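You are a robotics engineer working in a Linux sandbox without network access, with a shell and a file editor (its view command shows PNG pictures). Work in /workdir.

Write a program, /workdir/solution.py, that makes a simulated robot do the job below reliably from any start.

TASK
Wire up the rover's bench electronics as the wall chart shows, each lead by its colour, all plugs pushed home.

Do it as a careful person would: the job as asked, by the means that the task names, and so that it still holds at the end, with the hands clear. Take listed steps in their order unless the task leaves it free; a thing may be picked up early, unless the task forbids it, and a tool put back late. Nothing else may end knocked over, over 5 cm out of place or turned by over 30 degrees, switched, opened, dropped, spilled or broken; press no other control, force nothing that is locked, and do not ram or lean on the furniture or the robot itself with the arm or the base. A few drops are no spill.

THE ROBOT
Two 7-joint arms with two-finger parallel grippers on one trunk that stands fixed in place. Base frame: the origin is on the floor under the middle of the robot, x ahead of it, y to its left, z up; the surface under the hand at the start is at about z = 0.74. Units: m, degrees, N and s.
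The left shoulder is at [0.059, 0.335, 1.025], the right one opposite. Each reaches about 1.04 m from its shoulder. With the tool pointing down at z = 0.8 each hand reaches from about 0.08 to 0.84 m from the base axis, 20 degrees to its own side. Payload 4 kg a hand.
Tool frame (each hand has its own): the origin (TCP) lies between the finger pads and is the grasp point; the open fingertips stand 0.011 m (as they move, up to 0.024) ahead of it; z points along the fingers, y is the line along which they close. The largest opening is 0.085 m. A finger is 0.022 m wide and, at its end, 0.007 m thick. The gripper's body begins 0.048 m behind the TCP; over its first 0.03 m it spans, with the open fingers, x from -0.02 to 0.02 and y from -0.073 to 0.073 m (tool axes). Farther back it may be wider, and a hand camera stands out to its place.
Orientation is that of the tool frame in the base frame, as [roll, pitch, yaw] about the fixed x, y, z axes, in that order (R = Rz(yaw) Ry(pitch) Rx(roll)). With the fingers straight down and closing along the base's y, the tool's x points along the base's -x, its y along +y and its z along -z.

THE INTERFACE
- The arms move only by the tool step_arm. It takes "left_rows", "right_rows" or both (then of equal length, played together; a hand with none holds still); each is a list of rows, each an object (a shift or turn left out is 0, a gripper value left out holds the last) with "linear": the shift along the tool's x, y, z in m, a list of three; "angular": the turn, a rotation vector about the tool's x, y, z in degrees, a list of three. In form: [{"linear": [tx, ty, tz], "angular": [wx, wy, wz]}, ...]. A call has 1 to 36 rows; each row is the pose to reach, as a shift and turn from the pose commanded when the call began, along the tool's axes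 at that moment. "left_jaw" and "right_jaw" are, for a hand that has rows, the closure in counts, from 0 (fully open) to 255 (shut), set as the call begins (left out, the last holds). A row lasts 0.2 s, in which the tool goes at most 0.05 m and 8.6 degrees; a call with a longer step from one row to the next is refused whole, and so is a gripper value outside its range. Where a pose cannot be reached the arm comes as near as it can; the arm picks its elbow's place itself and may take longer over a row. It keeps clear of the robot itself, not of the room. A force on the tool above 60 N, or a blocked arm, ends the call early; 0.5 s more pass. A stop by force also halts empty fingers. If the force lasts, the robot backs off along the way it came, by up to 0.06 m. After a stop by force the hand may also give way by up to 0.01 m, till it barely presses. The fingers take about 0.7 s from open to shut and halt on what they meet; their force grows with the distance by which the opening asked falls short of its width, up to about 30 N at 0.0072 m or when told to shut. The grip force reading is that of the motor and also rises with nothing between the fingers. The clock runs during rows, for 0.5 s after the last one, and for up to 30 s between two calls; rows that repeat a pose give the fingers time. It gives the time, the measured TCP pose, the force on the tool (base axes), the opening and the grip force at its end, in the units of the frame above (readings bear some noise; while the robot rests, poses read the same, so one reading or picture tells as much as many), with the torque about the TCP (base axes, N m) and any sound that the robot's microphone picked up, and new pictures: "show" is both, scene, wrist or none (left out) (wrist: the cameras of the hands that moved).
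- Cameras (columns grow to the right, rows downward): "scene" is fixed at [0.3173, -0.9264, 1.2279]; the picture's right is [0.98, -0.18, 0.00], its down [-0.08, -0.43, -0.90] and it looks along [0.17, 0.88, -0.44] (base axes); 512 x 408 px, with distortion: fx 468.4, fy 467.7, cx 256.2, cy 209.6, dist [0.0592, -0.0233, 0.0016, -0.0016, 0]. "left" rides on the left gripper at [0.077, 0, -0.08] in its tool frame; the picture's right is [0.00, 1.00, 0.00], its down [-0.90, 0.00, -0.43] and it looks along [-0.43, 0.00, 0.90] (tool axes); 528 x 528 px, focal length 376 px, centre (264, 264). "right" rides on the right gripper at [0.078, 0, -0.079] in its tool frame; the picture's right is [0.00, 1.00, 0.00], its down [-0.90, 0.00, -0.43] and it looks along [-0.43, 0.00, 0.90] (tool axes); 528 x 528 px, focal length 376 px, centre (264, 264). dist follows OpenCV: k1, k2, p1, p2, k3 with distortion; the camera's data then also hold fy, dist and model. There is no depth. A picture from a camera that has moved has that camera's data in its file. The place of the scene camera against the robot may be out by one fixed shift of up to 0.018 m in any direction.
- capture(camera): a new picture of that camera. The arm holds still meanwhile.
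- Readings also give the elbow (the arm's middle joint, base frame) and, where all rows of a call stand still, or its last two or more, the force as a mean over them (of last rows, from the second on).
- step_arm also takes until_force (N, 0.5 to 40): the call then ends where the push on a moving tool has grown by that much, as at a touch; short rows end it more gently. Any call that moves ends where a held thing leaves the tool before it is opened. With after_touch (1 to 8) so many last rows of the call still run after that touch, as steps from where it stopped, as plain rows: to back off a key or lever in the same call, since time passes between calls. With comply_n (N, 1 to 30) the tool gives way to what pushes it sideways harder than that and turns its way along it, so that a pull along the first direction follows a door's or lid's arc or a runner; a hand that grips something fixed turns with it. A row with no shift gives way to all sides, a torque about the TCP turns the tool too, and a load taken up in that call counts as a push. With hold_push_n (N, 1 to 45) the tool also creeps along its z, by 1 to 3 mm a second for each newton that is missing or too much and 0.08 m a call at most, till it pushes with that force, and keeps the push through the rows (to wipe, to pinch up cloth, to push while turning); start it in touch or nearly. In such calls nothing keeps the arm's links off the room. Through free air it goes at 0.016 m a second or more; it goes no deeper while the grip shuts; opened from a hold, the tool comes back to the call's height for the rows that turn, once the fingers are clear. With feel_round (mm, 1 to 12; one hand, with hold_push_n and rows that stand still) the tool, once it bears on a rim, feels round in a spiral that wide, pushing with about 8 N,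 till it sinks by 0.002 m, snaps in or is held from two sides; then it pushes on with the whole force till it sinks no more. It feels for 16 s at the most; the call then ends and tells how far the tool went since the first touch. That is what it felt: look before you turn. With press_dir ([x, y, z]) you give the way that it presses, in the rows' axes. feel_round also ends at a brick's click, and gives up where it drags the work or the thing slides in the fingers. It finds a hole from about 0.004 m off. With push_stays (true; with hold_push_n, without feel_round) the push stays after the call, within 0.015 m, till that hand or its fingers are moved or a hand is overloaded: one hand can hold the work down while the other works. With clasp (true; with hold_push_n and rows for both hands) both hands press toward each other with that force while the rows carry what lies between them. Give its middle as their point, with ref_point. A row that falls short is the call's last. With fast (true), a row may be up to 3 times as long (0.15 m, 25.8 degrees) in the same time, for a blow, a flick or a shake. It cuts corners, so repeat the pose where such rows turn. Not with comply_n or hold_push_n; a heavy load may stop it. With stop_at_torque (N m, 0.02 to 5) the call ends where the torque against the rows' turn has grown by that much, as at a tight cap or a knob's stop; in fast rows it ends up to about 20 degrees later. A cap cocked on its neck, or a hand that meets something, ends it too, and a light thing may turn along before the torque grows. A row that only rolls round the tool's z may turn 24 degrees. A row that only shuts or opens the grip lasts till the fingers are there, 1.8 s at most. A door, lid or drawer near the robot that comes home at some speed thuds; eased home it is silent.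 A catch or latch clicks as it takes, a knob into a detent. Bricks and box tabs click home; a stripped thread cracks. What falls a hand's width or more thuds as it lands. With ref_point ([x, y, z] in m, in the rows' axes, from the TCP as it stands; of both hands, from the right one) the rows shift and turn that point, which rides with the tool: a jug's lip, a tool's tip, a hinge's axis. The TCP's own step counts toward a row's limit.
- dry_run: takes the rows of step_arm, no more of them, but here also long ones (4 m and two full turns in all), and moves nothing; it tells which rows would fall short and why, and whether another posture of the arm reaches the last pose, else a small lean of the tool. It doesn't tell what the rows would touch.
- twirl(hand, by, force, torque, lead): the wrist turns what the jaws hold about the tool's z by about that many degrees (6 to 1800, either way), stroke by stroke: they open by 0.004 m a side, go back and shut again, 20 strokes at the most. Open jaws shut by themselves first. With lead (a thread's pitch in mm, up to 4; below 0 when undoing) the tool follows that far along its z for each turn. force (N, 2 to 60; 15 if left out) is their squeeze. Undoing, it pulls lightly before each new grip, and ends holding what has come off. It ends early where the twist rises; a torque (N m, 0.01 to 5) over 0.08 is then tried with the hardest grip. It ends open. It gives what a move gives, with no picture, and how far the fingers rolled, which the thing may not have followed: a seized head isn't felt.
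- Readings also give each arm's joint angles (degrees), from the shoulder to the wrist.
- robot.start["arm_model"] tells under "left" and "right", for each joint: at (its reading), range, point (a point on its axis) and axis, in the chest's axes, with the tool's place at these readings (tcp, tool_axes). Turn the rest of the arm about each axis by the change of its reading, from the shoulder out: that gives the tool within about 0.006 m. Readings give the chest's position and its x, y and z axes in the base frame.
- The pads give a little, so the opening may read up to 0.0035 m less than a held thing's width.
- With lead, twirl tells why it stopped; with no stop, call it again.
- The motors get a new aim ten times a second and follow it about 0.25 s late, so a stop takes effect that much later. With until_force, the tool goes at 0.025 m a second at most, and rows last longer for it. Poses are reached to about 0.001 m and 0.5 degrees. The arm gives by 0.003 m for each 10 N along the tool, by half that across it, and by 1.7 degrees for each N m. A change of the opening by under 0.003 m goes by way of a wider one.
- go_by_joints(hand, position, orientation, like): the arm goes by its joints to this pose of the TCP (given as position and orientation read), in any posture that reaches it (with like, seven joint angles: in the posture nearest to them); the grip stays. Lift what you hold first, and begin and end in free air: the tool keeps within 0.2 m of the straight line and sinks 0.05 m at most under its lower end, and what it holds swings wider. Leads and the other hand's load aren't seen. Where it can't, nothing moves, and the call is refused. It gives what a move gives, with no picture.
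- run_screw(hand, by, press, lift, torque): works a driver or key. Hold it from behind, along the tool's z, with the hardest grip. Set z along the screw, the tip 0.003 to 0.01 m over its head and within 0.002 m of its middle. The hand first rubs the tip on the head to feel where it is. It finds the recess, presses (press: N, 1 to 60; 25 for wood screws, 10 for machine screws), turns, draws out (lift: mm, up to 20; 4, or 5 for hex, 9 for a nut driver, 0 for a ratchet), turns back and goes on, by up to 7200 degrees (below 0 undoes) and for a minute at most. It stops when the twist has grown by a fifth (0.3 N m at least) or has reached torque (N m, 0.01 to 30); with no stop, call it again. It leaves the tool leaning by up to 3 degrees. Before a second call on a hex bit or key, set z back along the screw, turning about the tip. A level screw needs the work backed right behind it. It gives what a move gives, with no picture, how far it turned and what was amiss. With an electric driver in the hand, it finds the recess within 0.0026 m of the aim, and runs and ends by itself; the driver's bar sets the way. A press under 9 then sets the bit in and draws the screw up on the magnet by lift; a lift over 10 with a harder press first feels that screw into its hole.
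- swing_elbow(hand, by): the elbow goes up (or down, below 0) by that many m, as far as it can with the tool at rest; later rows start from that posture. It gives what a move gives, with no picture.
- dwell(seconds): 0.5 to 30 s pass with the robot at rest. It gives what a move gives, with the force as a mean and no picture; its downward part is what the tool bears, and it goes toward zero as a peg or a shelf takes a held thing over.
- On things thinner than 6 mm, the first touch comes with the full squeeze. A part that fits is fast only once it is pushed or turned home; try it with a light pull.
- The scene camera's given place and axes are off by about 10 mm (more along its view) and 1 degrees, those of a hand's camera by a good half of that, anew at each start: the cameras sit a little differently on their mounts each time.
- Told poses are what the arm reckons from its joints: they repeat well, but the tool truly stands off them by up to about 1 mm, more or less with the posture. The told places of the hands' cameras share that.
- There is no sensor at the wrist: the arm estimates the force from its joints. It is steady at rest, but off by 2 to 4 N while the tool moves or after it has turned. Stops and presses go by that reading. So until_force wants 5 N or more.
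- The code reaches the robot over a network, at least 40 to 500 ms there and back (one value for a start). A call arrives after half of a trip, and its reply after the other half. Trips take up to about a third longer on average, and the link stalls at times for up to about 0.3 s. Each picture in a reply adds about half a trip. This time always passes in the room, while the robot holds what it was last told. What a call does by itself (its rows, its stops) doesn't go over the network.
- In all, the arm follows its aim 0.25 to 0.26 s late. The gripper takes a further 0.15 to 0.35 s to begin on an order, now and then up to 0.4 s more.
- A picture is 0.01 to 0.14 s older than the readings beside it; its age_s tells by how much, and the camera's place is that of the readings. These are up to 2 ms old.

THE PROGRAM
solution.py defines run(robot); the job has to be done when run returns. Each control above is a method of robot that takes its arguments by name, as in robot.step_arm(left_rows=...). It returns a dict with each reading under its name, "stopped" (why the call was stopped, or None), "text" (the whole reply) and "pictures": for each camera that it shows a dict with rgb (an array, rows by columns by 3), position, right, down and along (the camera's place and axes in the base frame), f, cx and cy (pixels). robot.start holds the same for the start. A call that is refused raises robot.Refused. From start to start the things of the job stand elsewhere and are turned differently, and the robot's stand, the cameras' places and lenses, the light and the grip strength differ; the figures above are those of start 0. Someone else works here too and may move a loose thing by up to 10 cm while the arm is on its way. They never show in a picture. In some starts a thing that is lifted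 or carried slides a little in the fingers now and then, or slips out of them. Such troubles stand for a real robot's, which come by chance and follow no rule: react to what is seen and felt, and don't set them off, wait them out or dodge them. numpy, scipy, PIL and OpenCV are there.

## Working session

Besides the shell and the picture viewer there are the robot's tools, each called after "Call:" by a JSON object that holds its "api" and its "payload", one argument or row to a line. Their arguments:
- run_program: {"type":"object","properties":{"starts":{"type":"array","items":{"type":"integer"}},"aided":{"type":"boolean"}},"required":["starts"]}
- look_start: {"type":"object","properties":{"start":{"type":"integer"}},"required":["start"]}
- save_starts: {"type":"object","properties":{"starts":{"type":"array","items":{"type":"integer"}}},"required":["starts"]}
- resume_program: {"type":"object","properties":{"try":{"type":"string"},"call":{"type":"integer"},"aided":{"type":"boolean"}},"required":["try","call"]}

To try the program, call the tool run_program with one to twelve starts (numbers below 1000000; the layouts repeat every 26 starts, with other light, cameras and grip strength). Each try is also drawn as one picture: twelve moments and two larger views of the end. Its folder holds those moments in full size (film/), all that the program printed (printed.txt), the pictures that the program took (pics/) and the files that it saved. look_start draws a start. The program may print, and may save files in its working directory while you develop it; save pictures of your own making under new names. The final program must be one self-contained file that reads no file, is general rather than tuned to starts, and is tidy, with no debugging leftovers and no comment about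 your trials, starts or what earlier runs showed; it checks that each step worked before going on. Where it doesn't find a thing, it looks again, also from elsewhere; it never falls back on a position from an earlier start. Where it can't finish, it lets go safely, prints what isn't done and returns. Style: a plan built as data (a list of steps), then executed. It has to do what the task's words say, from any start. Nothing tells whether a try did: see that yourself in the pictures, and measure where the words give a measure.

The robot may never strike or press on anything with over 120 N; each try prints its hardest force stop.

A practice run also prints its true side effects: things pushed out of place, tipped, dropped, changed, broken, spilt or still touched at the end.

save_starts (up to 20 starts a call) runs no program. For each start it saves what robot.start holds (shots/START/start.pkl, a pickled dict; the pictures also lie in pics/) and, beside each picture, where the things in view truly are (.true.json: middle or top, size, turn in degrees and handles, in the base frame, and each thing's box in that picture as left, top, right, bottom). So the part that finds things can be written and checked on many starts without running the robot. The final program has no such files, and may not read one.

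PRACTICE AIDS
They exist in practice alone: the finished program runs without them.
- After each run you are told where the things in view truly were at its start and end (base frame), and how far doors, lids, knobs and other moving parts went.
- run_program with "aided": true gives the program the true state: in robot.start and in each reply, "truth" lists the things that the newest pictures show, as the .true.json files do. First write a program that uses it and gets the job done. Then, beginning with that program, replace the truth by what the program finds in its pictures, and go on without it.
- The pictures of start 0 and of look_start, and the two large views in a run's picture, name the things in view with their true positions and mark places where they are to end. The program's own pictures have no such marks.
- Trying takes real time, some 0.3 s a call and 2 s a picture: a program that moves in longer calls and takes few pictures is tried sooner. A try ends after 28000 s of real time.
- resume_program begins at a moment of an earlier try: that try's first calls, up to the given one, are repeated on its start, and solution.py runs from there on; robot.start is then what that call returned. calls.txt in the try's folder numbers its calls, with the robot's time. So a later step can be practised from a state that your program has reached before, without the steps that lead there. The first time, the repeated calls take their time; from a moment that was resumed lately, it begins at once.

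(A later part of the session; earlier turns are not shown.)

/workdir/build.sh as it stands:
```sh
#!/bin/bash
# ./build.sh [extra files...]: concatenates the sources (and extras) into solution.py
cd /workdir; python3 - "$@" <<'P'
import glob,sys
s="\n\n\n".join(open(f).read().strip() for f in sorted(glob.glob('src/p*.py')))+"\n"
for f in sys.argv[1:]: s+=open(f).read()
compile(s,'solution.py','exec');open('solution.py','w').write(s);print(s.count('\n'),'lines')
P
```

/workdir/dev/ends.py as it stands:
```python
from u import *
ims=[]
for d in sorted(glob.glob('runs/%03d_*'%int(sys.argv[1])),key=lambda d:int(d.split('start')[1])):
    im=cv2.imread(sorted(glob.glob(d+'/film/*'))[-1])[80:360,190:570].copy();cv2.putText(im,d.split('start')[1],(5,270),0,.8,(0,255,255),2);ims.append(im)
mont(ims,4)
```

View /workdir/v/a.jpg

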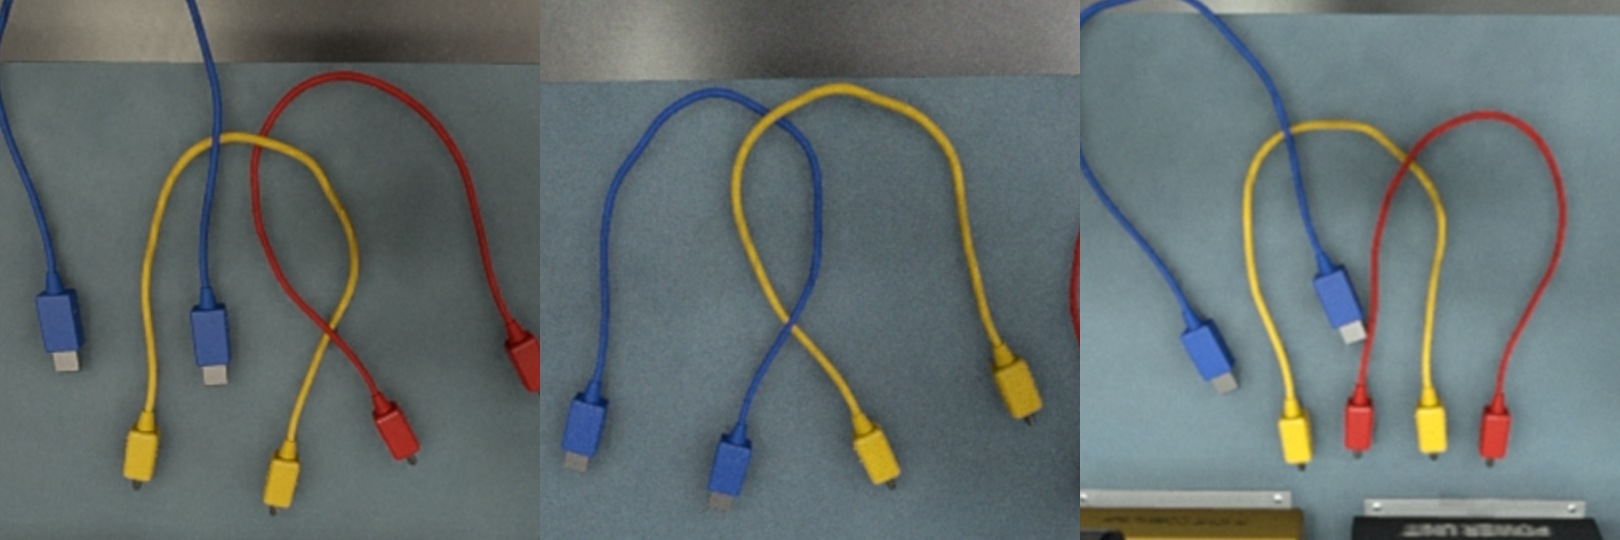

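Call:
{"api": "run_program", "payload": {
  "starts": [75,76,77,156,79,80,81,82,83,84,85,86]
}}

```text
start 75: the program ran to its end; ended at 713 s after 299 calls; force stops 0; side effects: none; picture: runs/020_start75/film.png
truly, at the start (base frame, m): purple patch lead middle [0.385, 0.423, 0.743]; purple plug middle [0.495, 0.454, 0.748], turned 85.0 degrees; purple plug middle [0.488, 0.375, 0.748], turned 85.0 degrees; orange patch lead middle [0.408, 0.289, 0.743]; orange plug middle [0.521, 0.304, 0.748], turned 77.0 degrees; orange plug middle [0.503, 0.226, 0.748], turned 77.0 degrees; red patch lead middle [0.374, 0.124, 0.743]; red plug middle [0.487, 0.141, 0.748], turned 78.0 degrees; red plug middle [0.47, 0.062, 0.748], turned 78.0 degrees; yellow patch lead middle [0.395, -0.041, 0.743]; yellow plug middle [0.491, 0.02, 0.748], turned 102.0 degrees; yellow plug middle [0.508, -0.058, 0.748], turned 102.0 degrees; blue patch lead middle [0.398, -0.214, 0.743]; blue plug middle [0.506, -0.172, 0.747], turned 91.0 degrees; blue plug middle [0.507, -0.252, 0.747], turned 91.0 degrees; green patch lead middle [0.308, -0.302, 0.741]
truly, at the end (base frame, m): purple patch lead middle [0.644, 0.368, 0.899]; purple plug middle [0.633, 0.323, 0.792], turned -110.0 degrees; purple plug middle [0.633, 0.415, 0.795], turned -160.0 degrees; orange patch lead middle [0.643, 0.15, 0.882]; orange plug middle [0.633, 0.025, 0.792], turned -1.0 degrees; orange plug middle [0.634, 0.267, 0.791], turned -90.0 degrees; red patch lead middle [0.661, 0.117, 0.898]; red plug middle [0.634, 0.077, 0.791], turned -90.0 degrees; red plug middle [0.634, 0.17, 0.8], turned -180.0 degrees; yellow patch lead middle [0.641, -0.073, 0.897]; yellow plug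 middle [0.634, -0.108, 0.791], turned -1.0 degrees; yellow plug middle [0.633, -0.027, 0.792], turned -90.0 degrees; blue patch lead middle [0.63, -0.238, 0.901]; blue plug middle [0.633, -0.296, 0.799], turned -90.0 degrees; blue plug middle [0.634, -0.16, 0.79], turned -89.0 degrees; green patch lead middle [0.634, -0.303, 0.898]
All plugs are home.

start 76: the program ran to its end; ended at 687 s after 271 calls; force stops 0; side effects: none; picture: runs/020_start76/film.png
truly, at the start (base frame, m): purple patch lead middle [0.387, 0.213, 0.743]; purple plug middle [0.473, 0.287, 0.748], turned 110.0 degrees; purple plug middle [0.501, 0.212, 0.748], turned 110.0 degrees; orange patch lead middle [0.466, 0.052, 0.743]; orange plug middle [0.548, 0.131, 0.748], turned 114.0 degrees; orange plug middle [0.58, 0.057, 0.748], turned 114.0 degrees; red patch lead middle [0.401, -0.058, 0.743]; red plug middle [0.509, -0.02, 0.748], turned 89.0 degrees; red plug middle [0.507, -0.1, 0.748], turned 89.0 degrees; yellow patch lead middle [0.441, -0.184, 0.744]; yellow plug middle [0.549, -0.148, 0.748], turned 89.0 degrees; yellow plug middle [0.547, -0.228, 0.748], turned 87.0 degrees; blue patch lead middle [0.462, -0.242, 0.743]; blue plug middle [0.566, -0.192, 0.747], turned 95.0 degrees; blue plug middle [0.573, -0.271, 0.747], turned 95.0 degrees; green patch lead middle [0.345, -0.518, 0.739]
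truly, at the end (base frame, m): purple patch lead middle [0.718, 0.217, 0.888]; purple plug middle [0.683, 0.173, 0.791], turned 21.0 degrees; purple plug middle [0.683, 0.265, 0.796], turned -70.0 degrees; orange patch lead middle [0.696, 0.0, 0.881]; orange plug middle [0.684, -0.125, 0.791], turned 1.0 degrees; orange plug middle [0.684, 0.117, 0.791], turned -90.0 degrees; red patch lead middle [0.71, -0.03, 0.898]; red plug middle [0.684, -0.073, 0.791], turned -20.0 degrees; red plug middle [0.683, 0.02, 0.8], turned -89.0 degrees; yellow patch lead middle [0.71, -0.211, 0.89]; yellow plug middle [0.684, -0.258, 0.791], turned -110.0 degrees; yellow plug middle [0.684, -0.177, 0.791], turned 161.0 degrees; blue patch lead middle [0.69, -0.366, 0.9]; blue plug middle [0.684, -0.446, 0.799], turned -89.0 degrees; blue plug middle [0.684, -0.31, 0.79], turned -89.0 degrees; green patch lead middle [0.695, -0.457, 0.893]
All plugs are home.

start 77: the program ran to its end; ended at 706 s after 297 calls; force stops 0; side effects: none; picture: runs/020_start77/film.png
truly, at the start (base frame, m): purple patch lead middle [0.371, 0.469, 0.743]; purple plug middle [0.485, 0.481, 0.748], turned 76.0 degrees; purple plug middle [0.465, 0.403, 0.748], turned 76.0 degrees; orange patch lead middle [0.304, 0.186, 0.741]; orange plug middle [0.414, 0.214, 0.748], turned 83.0 degrees; orange plug middle [0.405, 0.134, 0.748], turned 83.0 degrees; red patch lead middle [0.399, 0.074, 0.744]; red plug middle [0.5, 0.132, 0.748], turned 98.0 degrees; red plug middle [0.51, 0.053, 0.748], turned 98.0 degrees; yellow patch lead middle [0.353, 0.06, 0.743]; yellow plug middle [0.461, 0.097, 0.748], turned 89.0 degrees; yellow plug middle [0.459, 0.017, 0.748], turned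 89.0 degrees; blue patch lead middle [0.408, -0.239, 0.743]; blue plug middle [0.476, -0.146, 0.747], turned 123.0 degrees; blue plug middle [0.52, -0.213, 0.747], turned 123.0 degrees; green patch lead middle [0.334, -0.391, 0.743]
truly, at the end (base frame, m): purple patch lead middle [0.648, 0.369, 0.899]; purple plug middle [0.633, 0.323, 0.792], turned -110.0 degrees; purple plug middle [0.634, 0.415, 0.795], turned -159.0 degrees; orange patch lead middle [0.642, 0.137, 0.844]; orange plug middle [0.633, 0.025, 0.792], turned -90.0 degrees; orange plug middle [0.633, 0.267, 0.792], turned 180.0 degrees; red patch lead middle [0.658, 0.136, 0.898]; red plug middle [0.634, 0.077, 0.791], turned -90.0 degrees; red plug middle [0.633, 0.17, 0.801], turned -69.0 degrees; yellow patch lead middle [0.644, -0.067, 0.897]; yellow plug middle [0.633, -0.108, 0.791], turned -90.0 degrees; yellow plug middle [0.634, -0.027, 0.791], turned -179.0 degrees; blue patch lead middle [0.633, -0.239, 0.9]; blue plug middle [0.634, -0.296, 0.799], turned -89.0 degrees; blue plug middle [0.634, -0.16, 0.79], turned -90.0 degrees; green patch lead middle [0.631, -0.298, 0.899]
All plugs are home.

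start 156: the program ran to its end; ended at 1056 s after 400 calls; force stops 0; side effects: none; picture: runs/020_start156/film.png
truly, at the start (base frame, m): purple patch lead middle [0.32, 0.251, 0.742]; purple plug middle [0.414, 0.316, 0.748], turned 104.0 degrees; purple plug middle [0.434, 0.238, 0.748], turned 104.0 degrees; orange patch lead middle [0.341, 0.085, 0.743]; orange plug middle [0.423, 0.164, 0.748], turned 114.0 degrees; orange plug middle [0.455, 0.091, 0.748], turned 114.0 degrees; red patch lead middle [0.367, -0.079, 0.744]; red plug middle [0.441, 0.007, 0.748], turned 120.0 degrees; red plug middle [0.481, -0.062, 0.748], turned 118.0 degrees; yellow patch lead middle [0.414, -0.153, 0.743]; yellow plug middle [0.518, -0.107, 0.748], turned 94.0 degrees; yellow plug middle [0.523, -0.187, 0.748], turned 93.0 degrees; blue patch lead middle [0.38, -0.36, 0.744]; blue plug middle [0.452, -0.269, 0.747], turned 121.0 degrees; blue plug middle [0.493, -0.337, 0.747], turned 121.0 degrees; green patch lead middle [0.381, -0.435, 0.744]
truly, at the end (base frame, m): purple patch lead middle [0.669, 0.267, 0.887]; purple plug middle [0.633, 0.223, 0.791], turned 21.0 degrees; purple plug middle [0.633, 0.315, 0.796], turned -70.0 degrees; orange patch lead middle [0.644, 0.046, 0.882]; orange plug middle [0.634, -0.075, 0.791], turned -21.0 degrees; orange plug middle [0.633, 0.167, 0.792], turned -89.0 degrees; red patch lead middle [0.658, 0.02, 0.898]; red plug middle [0.633, -0.023, 0.792], turned 1.0 degrees; red plug middle [0.633, 0.07, 0.801], turned -90.0 degrees; yellow patch lead middle [0.638, -0.171, 0.898]; yellow plug middle [0.633, -0.208, 0.791], turned -89.0 degrees; yellow plug middle [0.633, -0.127, 0.792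], turned -180.0 degrees; blue patch lead middle [0.632, -0.348, 0.799]; blue plug middle [0.633, -0.396, 0.8], turned -90.0 degrees; blue plug middle [0.634, -0.26, 0.79], turned -90.0 degrees; green patch lead middle [0.597, -0.367, 0.872]
All plugs are home.

start 79: the program ran to its end; ended at 694 s after 295 calls; force stops 0; side effects: none; picture: runs/020_start79/film.png
truly, at the start (base frame, m): purple patch lead middle [0.339, 0.334, 0.739]; purple plug middle [0.44, 0.386, 0.748], turned 97.0 degrees; purple plug middle [0.449, 0.306, 0.748], turned 97.0 degrees; orange patch lead middle [0.438, 0.195, 0.743]; orange plug middle [0.546, 0.231, 0.748], turned 88.0 degrees; orange plug middle [0.543, 0.151, 0.748], turned 88.0 degrees; red patch lead middle [0.44, -0.043, 0.744]; red plug middle [0.549, -0.009, 0.748], turned 86.0 degrees; red plug middle [0.545, -0.089, 0.748], turned 87.0 degrees; yellow patch lead middle [0.46, -0.086, 0.743]; yellow plug middle [0.569, -0.051, 0.748], turned 87.0 degrees; yellow plug middle [0.565, -0.131, 0.748], turned 88.0 degrees; blue patch lead middle [0.365, -0.167, 0.742]; blue plug middle [0.469, -0.118, 0.748], turned 95.0 degrees; blue plug middle [0.477, -0.197, 0.747], turned 95.0 degrees; green patch lead middle [0.352, -0.356, 0.741]
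truly, at the end (base frame, m): purple patch lead middle [0.718, 0.311, 0.891]; purple plug middle [0.683, 0.273, 0.791], turned -70.0 degrees; purple plug middle [0.684, 0.365, 0.795], turned -50.0 degrees; orange patch lead middle [0.692, 0.094, 0.882]; orange plug middle [0.683, -0.025, 0.791], turned -90.0 degrees; orange plug middle [0.683, 0.217, 0.792], turned -70.0 degrees; red patch lead middle [0.715, 0.08, 0.893]; red plug middle [0.684, 0.027, 0.791], turned -90.0 degrees; red plug middle [0.684, 0.12, 0.8], turned -180.0 degrees; yellow patch lead middle [0.689, -0.12, 0.897]; yellow plug middle [0.683, -0.158, 0.791], turned -90.0 degrees; yellow plug middle [0.684, -0.077, 0.791], turned -180.0 degrees; blue patch lead middle [0.732, -0.296, 0.874]; blue plug middle [0.684, -0.346, 0.799], turned -89.0 degrees; blue plug middle [0.684, -0.21, 0.79], turned -90.0 degrees; green patch lead middle [0.687, -0.349, 0.899]
All plugs are home.

start 80: the program ran to its end; ended at 609 s after 260 calls; force stops 0; side effects: none; picture: runs/020_start80/film.png
truly, at the start (base frame, m): purple patch lead middle [0.436, 0.461, 0.743]; purple plug middle [0.55, 0.466, 0.748], turned 72.0 degrees; purple plug middle [0.525, 0.39, 0.748], turned 72.0 degrees; orange patch lead middle [0.372, 0.235, 0.742]; orange plug middle [0.456, 0.31, 0.748], turned 111.0 degrees; orange plug middle [0.487, 0.235, 0.748], turned 111.0 degrees; red patch lead middle [0.469, 0.161, 0.743]; red plug middle [0.583, 0.173, 0.748], turned 74.0 degrees; red plug middle [0.562, 0.096, 0.748], turned 77.0 degrees; yellow patch lead middle [0.433, 0.02, 0.743]; yellow plug middle [0.544, 0.045, 0.748], turned 82.0 degrees; yellow plug middle [0.533, -0.034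, 0.748], turned 82.0 degrees; blue patch lead middle [0.416, -0.123, 0.743]; blue plug middle [0.523, -0.078, 0.747], turned 92.0 degrees; blue plug middle [0.526, -0.158, 0.747], turned 92.0 degrees; green patch lead middle [0.412, -0.28, 0.743]
truly, at the end (base frame, m): purple patch lead middle [0.696, 0.419, 0.899]; purple plug middle [0.683, 0.373, 0.791], turned -110.0 degrees; purple plug middle [0.684, 0.465, 0.795], turned -139.0 degrees; orange patch lead middle [0.69, 0.193, 0.881]; orange plug middle [0.683, 0.075, 0.792], turned -89.0 degrees; orange plug middle [0.684, 0.317, 0.791], turned -70.0 degrees; red patch lead middle [0.691, 0.173, 0.903]; red plug middle [0.684, 0.127, 0.791], turned -49.0 degrees; red plug middle [0.683, 0.22, 0.801], turned -159.0 degrees; yellow patch lead middle [0.691, -0.017, 0.897]; yellow plug middle [0.683, -0.058, 0.791], turned -90.0 degrees; yellow plug middle [0.684, 0.023, 0.791], turned 180.0 degrees; blue patch lead middle [0.675, -0.177, 0.9]; blue plug middle [0.684, -0.246, 0.799], turned -90.0 degrees; blue plug middle [0.683, -0.11, 0.79], turned -90.0 degrees; green patch lead middle [0.679, -0.21, 0.891]
All plugs are home.

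start 81: the program ran to its end; ended at 685 s after 291 calls; force stops 0; side effects: none; picture: runs/020_start81/film.png
truly, at the start (base frame, m): purple patch lead middle [0.484, 0.351, 0.743]; purple plug middle [0.592, 0.388, 0.748], turned 89.0 degrees; purple plug middle [0.59, 0.308, 0.748], turned 89.0 degrees; orange patch lead middle [0.374, 0.119, 0.742]; orange plug middle [0.467, 0.185, 0.748], turned 105.0 degrees; orange plug middle [0.488, 0.108, 0.748], turned 105.0 degrees; red patch lead middle [0.422, -0.024, 0.743]; red plug middle [0.525, 0.023, 0.748], turned 94.0 degrees; red plug middle [0.531, -0.057, 0.748], turned 94.0 degrees; yellow patch lead middle [0.415, -0.167, 0.743]; yellow plug middle [0.519, -0.121, 0.748], turned 93.0 degrees; yellow plug middle [0.524, -0.201, 0.748], turned 93.0 degrees; blue patch lead middle [0.455, -0.31, 0.743]; blue plug middle [0.549, -0.243, 0.747], turned 105.0 degrees; blue plug middle [0.57, -0.32, 0.747], turned 105.0 degrees; green patch lead middle [0.352, -0.381, 0.74]
truly, at the end (base frame, m): purple patch lead middle [0.713, 0.258, 0.887]; purple plug middle [0.683, 0.223, 0.792], turned 20.0 degrees; purple plug middle [0.684, 0.315, 0.795], turned -70.0 degrees; orange patch lead middle [0.69, 0.044, 0.882]; orange plug middle [0.684, -0.075, 0.791], turned -89.0 degrees; orange plug middle [0.684, 0.167, 0.791], turned -69.0 degrees; red patch lead middle [0.705, 0.022, 0.899]; red plug middle [0.683, -0.023, 0.792], turned -1.0 degrees; red plug middle [0.683, 0.07, 0.8], turned -90.0 degrees; yellow patch lead middle [0.696, -0.168, 0.896]; yellow plug middle [0.684, -0.207, 0.791], turned -110.0 degrees; yellow plug middle [0.684, -0.127, 0.791], turned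 -180.0 degrees; blue patch lead middle [0.681, -0.336, 0.901]; blue plug middle [0.684, -0.396, 0.799], turned -90.0 degrees; blue plug middle [0.684, -0.26, 0.79], turned -90.0 degrees; green patch lead middle [0.68, -0.371, 0.898]
All plugs are home.

start 82: the program ran to its end; ended at 588 s after 251 calls; force stops 0; side effects: none; picture: runs/020_start82/film.png
truly, at the start (base frame, m): purple patch lead middle [0.453, 0.246, 0.743]; purple plug middle [0.56, 0.287, 0.748], turned 91.0 degrees; purple plug middle [0.56, 0.207, 0.748], turned 91.0 degrees; orange patch lead middle [0.358, 0.192, 0.741]; orange plug middle [0.469, 0.216, 0.748], turned 82.0 degrees; orange plug middle [0.458, 0.137, 0.748], turned 82.0 degrees; red patch lead middle [0.444, 0.078, 0.743]; red plug middle [0.554, 0.119, 0.748], turned 87.0 degrees; red plug middle [0.549, 0.039, 0.748], turned 87.0 degrees; yellow patch lead middle [0.471, -0.063, 0.743]; yellow plug middle [0.581, -0.033, 0.748], turned 85.0 degrees; yellow plug middle [0.574, -0.113, 0.748], turned 85.0 degrees; blue patch lead middle [0.406, -0.207, 0.743]; blue plug middle [0.515, -0.168, 0.747], turned 89.0 degrees; blue plug middle [0.514, -0.248, 0.747], turned 89.0 degrees; green patch lead middle [0.487, -0.489, 0.743]
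truly, at the end (base frame, m): purple patch lead middle [0.706, 0.302, 0.894]; purple plug middle [0.684, 0.273, 0.791], turned -70.0 degrees; purple plug middle [0.684, 0.365, 0.795], turned -50.0 degrees; orange patch lead middle [0.704, 0.099, 0.879]; orange plug middle [0.684, -0.025, 0.791], turned 1.0 degrees; orange plug middle [0.684, 0.217, 0.791], turned -70.0 degrees; red patch lead middle [0.718, 0.08, 0.894]; red plug middle [0.684, 0.027, 0.791], turned 0.0 degrees; red plug middle [0.684, 0.12, 0.8], turned -90.0 degrees; yellow patch lead middle [0.691, -0.121, 0.897]; yellow plug middle [0.684, -0.158, 0.791], turned -90.0 degrees; yellow plug middle [0.684, -0.077, 0.791], turned 179.0 degrees; blue patch lead middle [0.698, -0.291, 0.898]; blue plug middle [0.684, -0.346, 0.799], turned -90.0 degrees; blue plug middle [0.684, -0.21, 0.79], turned -91.0 degrees; green patch lead middle [0.694, -0.344, 0.899]
All plugs are home.

start 83: the program ran to its end; ended at 661 s after 257 calls; force stops 0; side effects: none; picture: runs/020_start83/film.png
truly, at the start (base frame, m): purple patch lead middle [0.414, 0.289, 0.743]; purple plug middle [0.511, 0.349, 0.748], turned 102.0 degrees; purple plug middle [0.527, 0.271, 0.748], turned 102.0 degrees; orange patch lead middle [0.406, 0.125, 0.743]; orange plug middle [0.487, 0.189, 0.748], turned 119.0 degrees; orange plug middle [0.526, 0.12, 0.748], turned 119.0 degrees; red patch lead middle [0.372, 0.027, 0.743]; red plug middle [0.478, 0.068, 0.748], turned 91.0 degrees; red plug middle [0.479, -0.012, 0.748], turned 91.0 degrees; yellow patch lead middle [0.366, -0.144, 0.743]; yellow plug middle [0.466, -0.085, 0.748], turned 102.0 degrees; yellow plug middle [0.476, -0.162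, 0.748], turned 101.0 degrees; blue patch lead middle [0.364, -0.248, 0.744]; blue plug middle [0.482, -0.247, 0.747], turned 71.0 degrees; blue plug middle [0.447, -0.328, 0.747], turned 65.0 degrees; green patch lead middle [0.289, -0.445, 0.738]
truly, at the end (base frame, m): purple patch lead middle [0.653, 0.265, 0.895]; purple plug middle [0.633, 0.223, 0.792], turned 21.0 degrees; purple plug middle [0.634, 0.315, 0.795], turned -70.0 degrees; orange patch lead middle [0.638, 0.037, 0.881]; orange plug middle [0.633, -0.075, 0.792], turned -89.0 degrees; orange plug middle [0.633, 0.167, 0.792], turned -70.0 degrees; red patch lead middle [0.654, 0.021, 0.899]; red plug middle [0.633, -0.023, 0.792], turned 1.0 degrees; red plug middle [0.634, 0.07, 0.8], turned -89.0 degrees; yellow patch lead middle [0.649, -0.172, 0.897]; yellow plug middle [0.634, -0.207, 0.791], turned -42.0 degrees; yellow plug middle [0.634, -0.126, 0.792], turned -89.0 degrees; blue patch lead middle [0.637, -0.31, 0.899]; blue plug middle [0.634, -0.396, 0.799], turned -90.0 degrees; blue plug middle [0.633, -0.26, 0.79], turned -91.0 degrees; green patch lead middle [0.647, -0.408, 0.893]
All plugs are home.

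start 84: the program ran to its end; ended at 753 s after 258 calls; force stops 0; side effects: none; picture: runs/020_start84/film.png
truly, at the start (base frame, m): purple patch lead middle [0.426, 0.291, 0.743]; purple plug middle [0.54, 0.28, 0.748], turned 64.0 degrees; purple plug middle [0.505, 0.208, 0.748], turned 64.0 degrees; orange patch lead middle [0.398, 0.025, 0.743]; orange plug middle [0.509, 0.048, 0.748], turned 81.0 degrees; orange plug middle [0.497, -0.031, 0.748], turned 81.0 degrees; red patch lead middle [0.406, -0.109, 0.743]; red plug middle [0.519, -0.094, 0.748], turned 77.0 degrees; red plug middle [0.501, -0.172, 0.748], turned 77.0 degrees; yellow patch lead middle [0.475, -0.207, 0.744]; yellow plug middle [0.581, -0.175, 0.748], turned 89.0 degrees; yellow plug middle [0.579, -0.255, 0.748], turned 89.0 degrees; blue patch lead middle [0.465, -0.367, 0.743]; blue plug middle [0.565, -0.309, 0.747], turned 100.0 degrees; blue plug middle [0.579, -0.387, 0.747], turned 100.0 degrees; green patch lead middle [0.42, -0.521, 0.743]
truly, at the end (base frame, m): purple patch lead middle [0.688, 0.223, 0.9]; purple plug middle [0.684, 0.173, 0.791], turned -50.0 degrees; purple plug middle [0.683, 0.265, 0.796], turned -160.0 degrees; orange patch lead middle [0.688, -0.002, 0.882]; orange plug middle [0.683, -0.125, 0.791], turned -90.0 degrees; orange plug middle [0.684, 0.117, 0.791], turned -90.0 degrees; red patch lead middle [0.701, -0.018, 0.9]; red plug middle [0.683, -0.073, 0.792], turned -91.0 degrees; red plug middle [0.684, 0.02, 0.8], turned -159.0 degrees; yellow patch lead middle [0.701, -0.193, 0.883]; yellow plug middle [0.683, -0.258, 0.792], turned -110.0 degrees; yellow plug middle [0.684, -0.177, 0.791], turned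 160.0 degrees; blue patch lead middle [0.68, -0.384, 0.901]; blue plug middle [0.684, -0.445, 0.799], turned -90.0 degrees; blue plug middle [0.684, -0.31, 0.79], turned -90.0 degrees; green patch lead middle [0.68, -0.441, 0.9]
All plugs are home.

start 85: the program ran to its end; ended at 662 s after 246 calls; force stops 0; side effects: none; picture: runs/020_start85/film.png
truly, at the start (base frame, m): purple patch lead middle [0.51, 0.296, 0.743]; purple plug middle [0.6, 0.366, 0.748], turned 107.0 degrees; purple plug middle [0.624, 0.289, 0.748], turned 107.0 degrees; orange patch lead middle [0.514, 0.128, 0.743]; orange plug middle [0.601, 0.201, 0.748], turned 110.0 degrees; orange plug middle [0.628, 0.126, 0.748], turned 110.0 degrees; red patch lead middle [0.515, 0.009, 0.743]; red plug middle [0.617, 0.06, 0.748], turned 96.0 degrees; red plug middle [0.626, -0.02, 0.748], turned 96.0 degrees; yellow patch lead middle [0.503, -0.143, 0.743]; yellow plug middle [0.612, -0.109, 0.748], turned 87.0 degrees; yellow plug middle [0.608, -0.189, 0.748], turned 87.0 degrees; blue patch lead middle [0.397, -0.181, 0.739]; blue plug middle [0.509, -0.152, 0.748], turned 85.0 degrees; blue plug middle [0.5, -0.232, 0.747], turned 84.0 degrees; green patch lead middle [0.526, -0.523, 0.743]
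truly, at the end (base frame, m): purple patch lead middle [0.759, 0.268, 0.893]; purple plug middle [0.733, 0.223, 0.791], turned 20.0 degrees; purple plug middle [0.734, 0.315, 0.795], turned -70.0 degrees; orange patch lead middle [0.737, 0.044, 0.882]; orange plug middle [0.733, -0.075, 0.791], turned -89.0 degrees; orange plug middle [0.733, 0.167, 0.791], turned -70.0 degrees; red patch lead middle [0.751, 0.024, 0.9]; red plug middle [0.734, -0.023, 0.791], turned 1.0 degrees; red plug middle [0.733, 0.07, 0.801], turned -90.0 degrees; yellow patch lead middle [0.741, -0.17, 0.897]; yellow plug middle [0.734, -0.208, 0.791], turned -91.0 degrees; yellow plug middle [0.733, -0.127, 0.791], turned 180.0 degrees; blue patch lead middle [0.745, -0.311, 0.898]; blue plug middle [0.734, -0.396, 0.799], turned -91.0 degrees; blue plug middle [0.734, -0.26, 0.79], turned -91.0 degrees; green patch lead middle [0.744, -0.389, 0.9]
All plugs are home.

start 86: the program ran to its end; ended at 587 s after 252 calls; force stops 0; side effects: none; picture: runs/020_start86/film.png
truly, at the start (base frame, m): purple patch lead middle [0.495, 0.351, 0.743]; purple plug middle [0.609, 0.359, 0.748], turned 74.0 degrees; purple plug middle [0.586, 0.282, 0.748], turned 74.0 degrees; orange patch lead middle [0.432, 0.054, 0.744]; orange plug middle [0.519, 0.113, 0.748], turned 97.0 degrees; orange plug middle [0.554, 0.037, 0.748], turned 98.0 degrees; red patch lead middle [0.491, 0.036, 0.743]; red plug middle [0.604, 0.033, 0.748], turned 65.0 degrees; red plug middle [0.575, -0.043, 0.748], turned 71.0 degrees; yellow patch lead middle [0.493, -0.208, 0.743]; yellow plug middle [0.57, -0.123, 0.748], turned 117.0 degrees; yellow plug middle [0.607, -0.195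, 0.748], turned 117.0 degrees; blue patch lead middle [0.464, -0.354, 0.743]; blue plug middle [0.555, -0.282, 0.747], turned 108.0 degrees; blue plug middle [0.579, -0.359, 0.748], turned 108.0 degrees; green patch lead middle [0.481, -0.411, 0.744]
truly, at the end (base frame, m): purple patch lead middle [0.748, 0.267, 0.898]; purple plug middle [0.733, 0.223, 0.791], turned -20.0 degrees; purple plug middle [0.733, 0.315, 0.796], turned -70.0 degrees; orange patch lead middle [0.743, 0.041, 0.88]; orange plug middle [0.734, -0.075, 0.791], turned -111.0 degrees; orange plug middle [0.733, 0.167, 0.792], turned -69.0 degrees; red patch lead middle [0.75, 0.023, 0.901]; red plug middle [0.734, -0.023, 0.791], turned -89.0 degrees; red plug middle [0.734, 0.07, 0.8], turned -159.0 degrees; yellow patch lead middle [0.737, -0.174, 0.898]; yellow plug middle [0.733, -0.207, 0.792], turned -41.0 degrees; yellow plug middle [0.734, -0.126, 0.791], turned -132.0 degrees; blue patch lead middle [0.752, -0.338, 0.898]; blue plug middle [0.734, -0.396, 0.799], turned -90.0 degrees; blue plug middle [0.733, -0.26, 0.79], turned -90.0 degrees; green patch lead middle [0.696, -0.41, 0.863]
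All plugs are home.
```

```bash
cd /workdir && ./py -W ignore dev/t32.py 20 | sed -E 's/\| . OK OK  ?//g; s/\| . OK lay OK  ?//g' ; ./py dev/ends.py 20; ./build.sh
```

```text
== 75 713 | b OK lay SLIP@518 lay OK  | - All plugs are home.@713 
== 76 687 | - All plugs are home.@687 
== 77 706 | - All plugs are home.@706 
== 79 694 | b OK lay NOGRIP@405 lay OK  | - All plugs are home.@694 
== 80 609 | - All plugs are home.@609 
== 81 685 | g SLIP@549 OK lay OK  | - All plugs are home.@685 
== 82 588 | - 10 sockets found@14  | - All plugs are home.@588 
== 83 660 | - All plugs are home.@660 
== 84 752 | - All plugs are home.@752 
== 85 662 | - All plugs are home.@662 
== 86 586 | g OK NOGRIP@494 NOGRIP@498 REGRIP18@506 pop@506 OK OK  | - All plugs are home.@586 
== 156 1056 | b OK NOHOME@516 lay NOHOME@585 lay REGRIP18@620 pop@620 OK lay WIDTH@697 lay lay lay AWK@809 REGRIP18@828 pop@828 OK OK  | - All plugs are home.@1056 1603 lines
```

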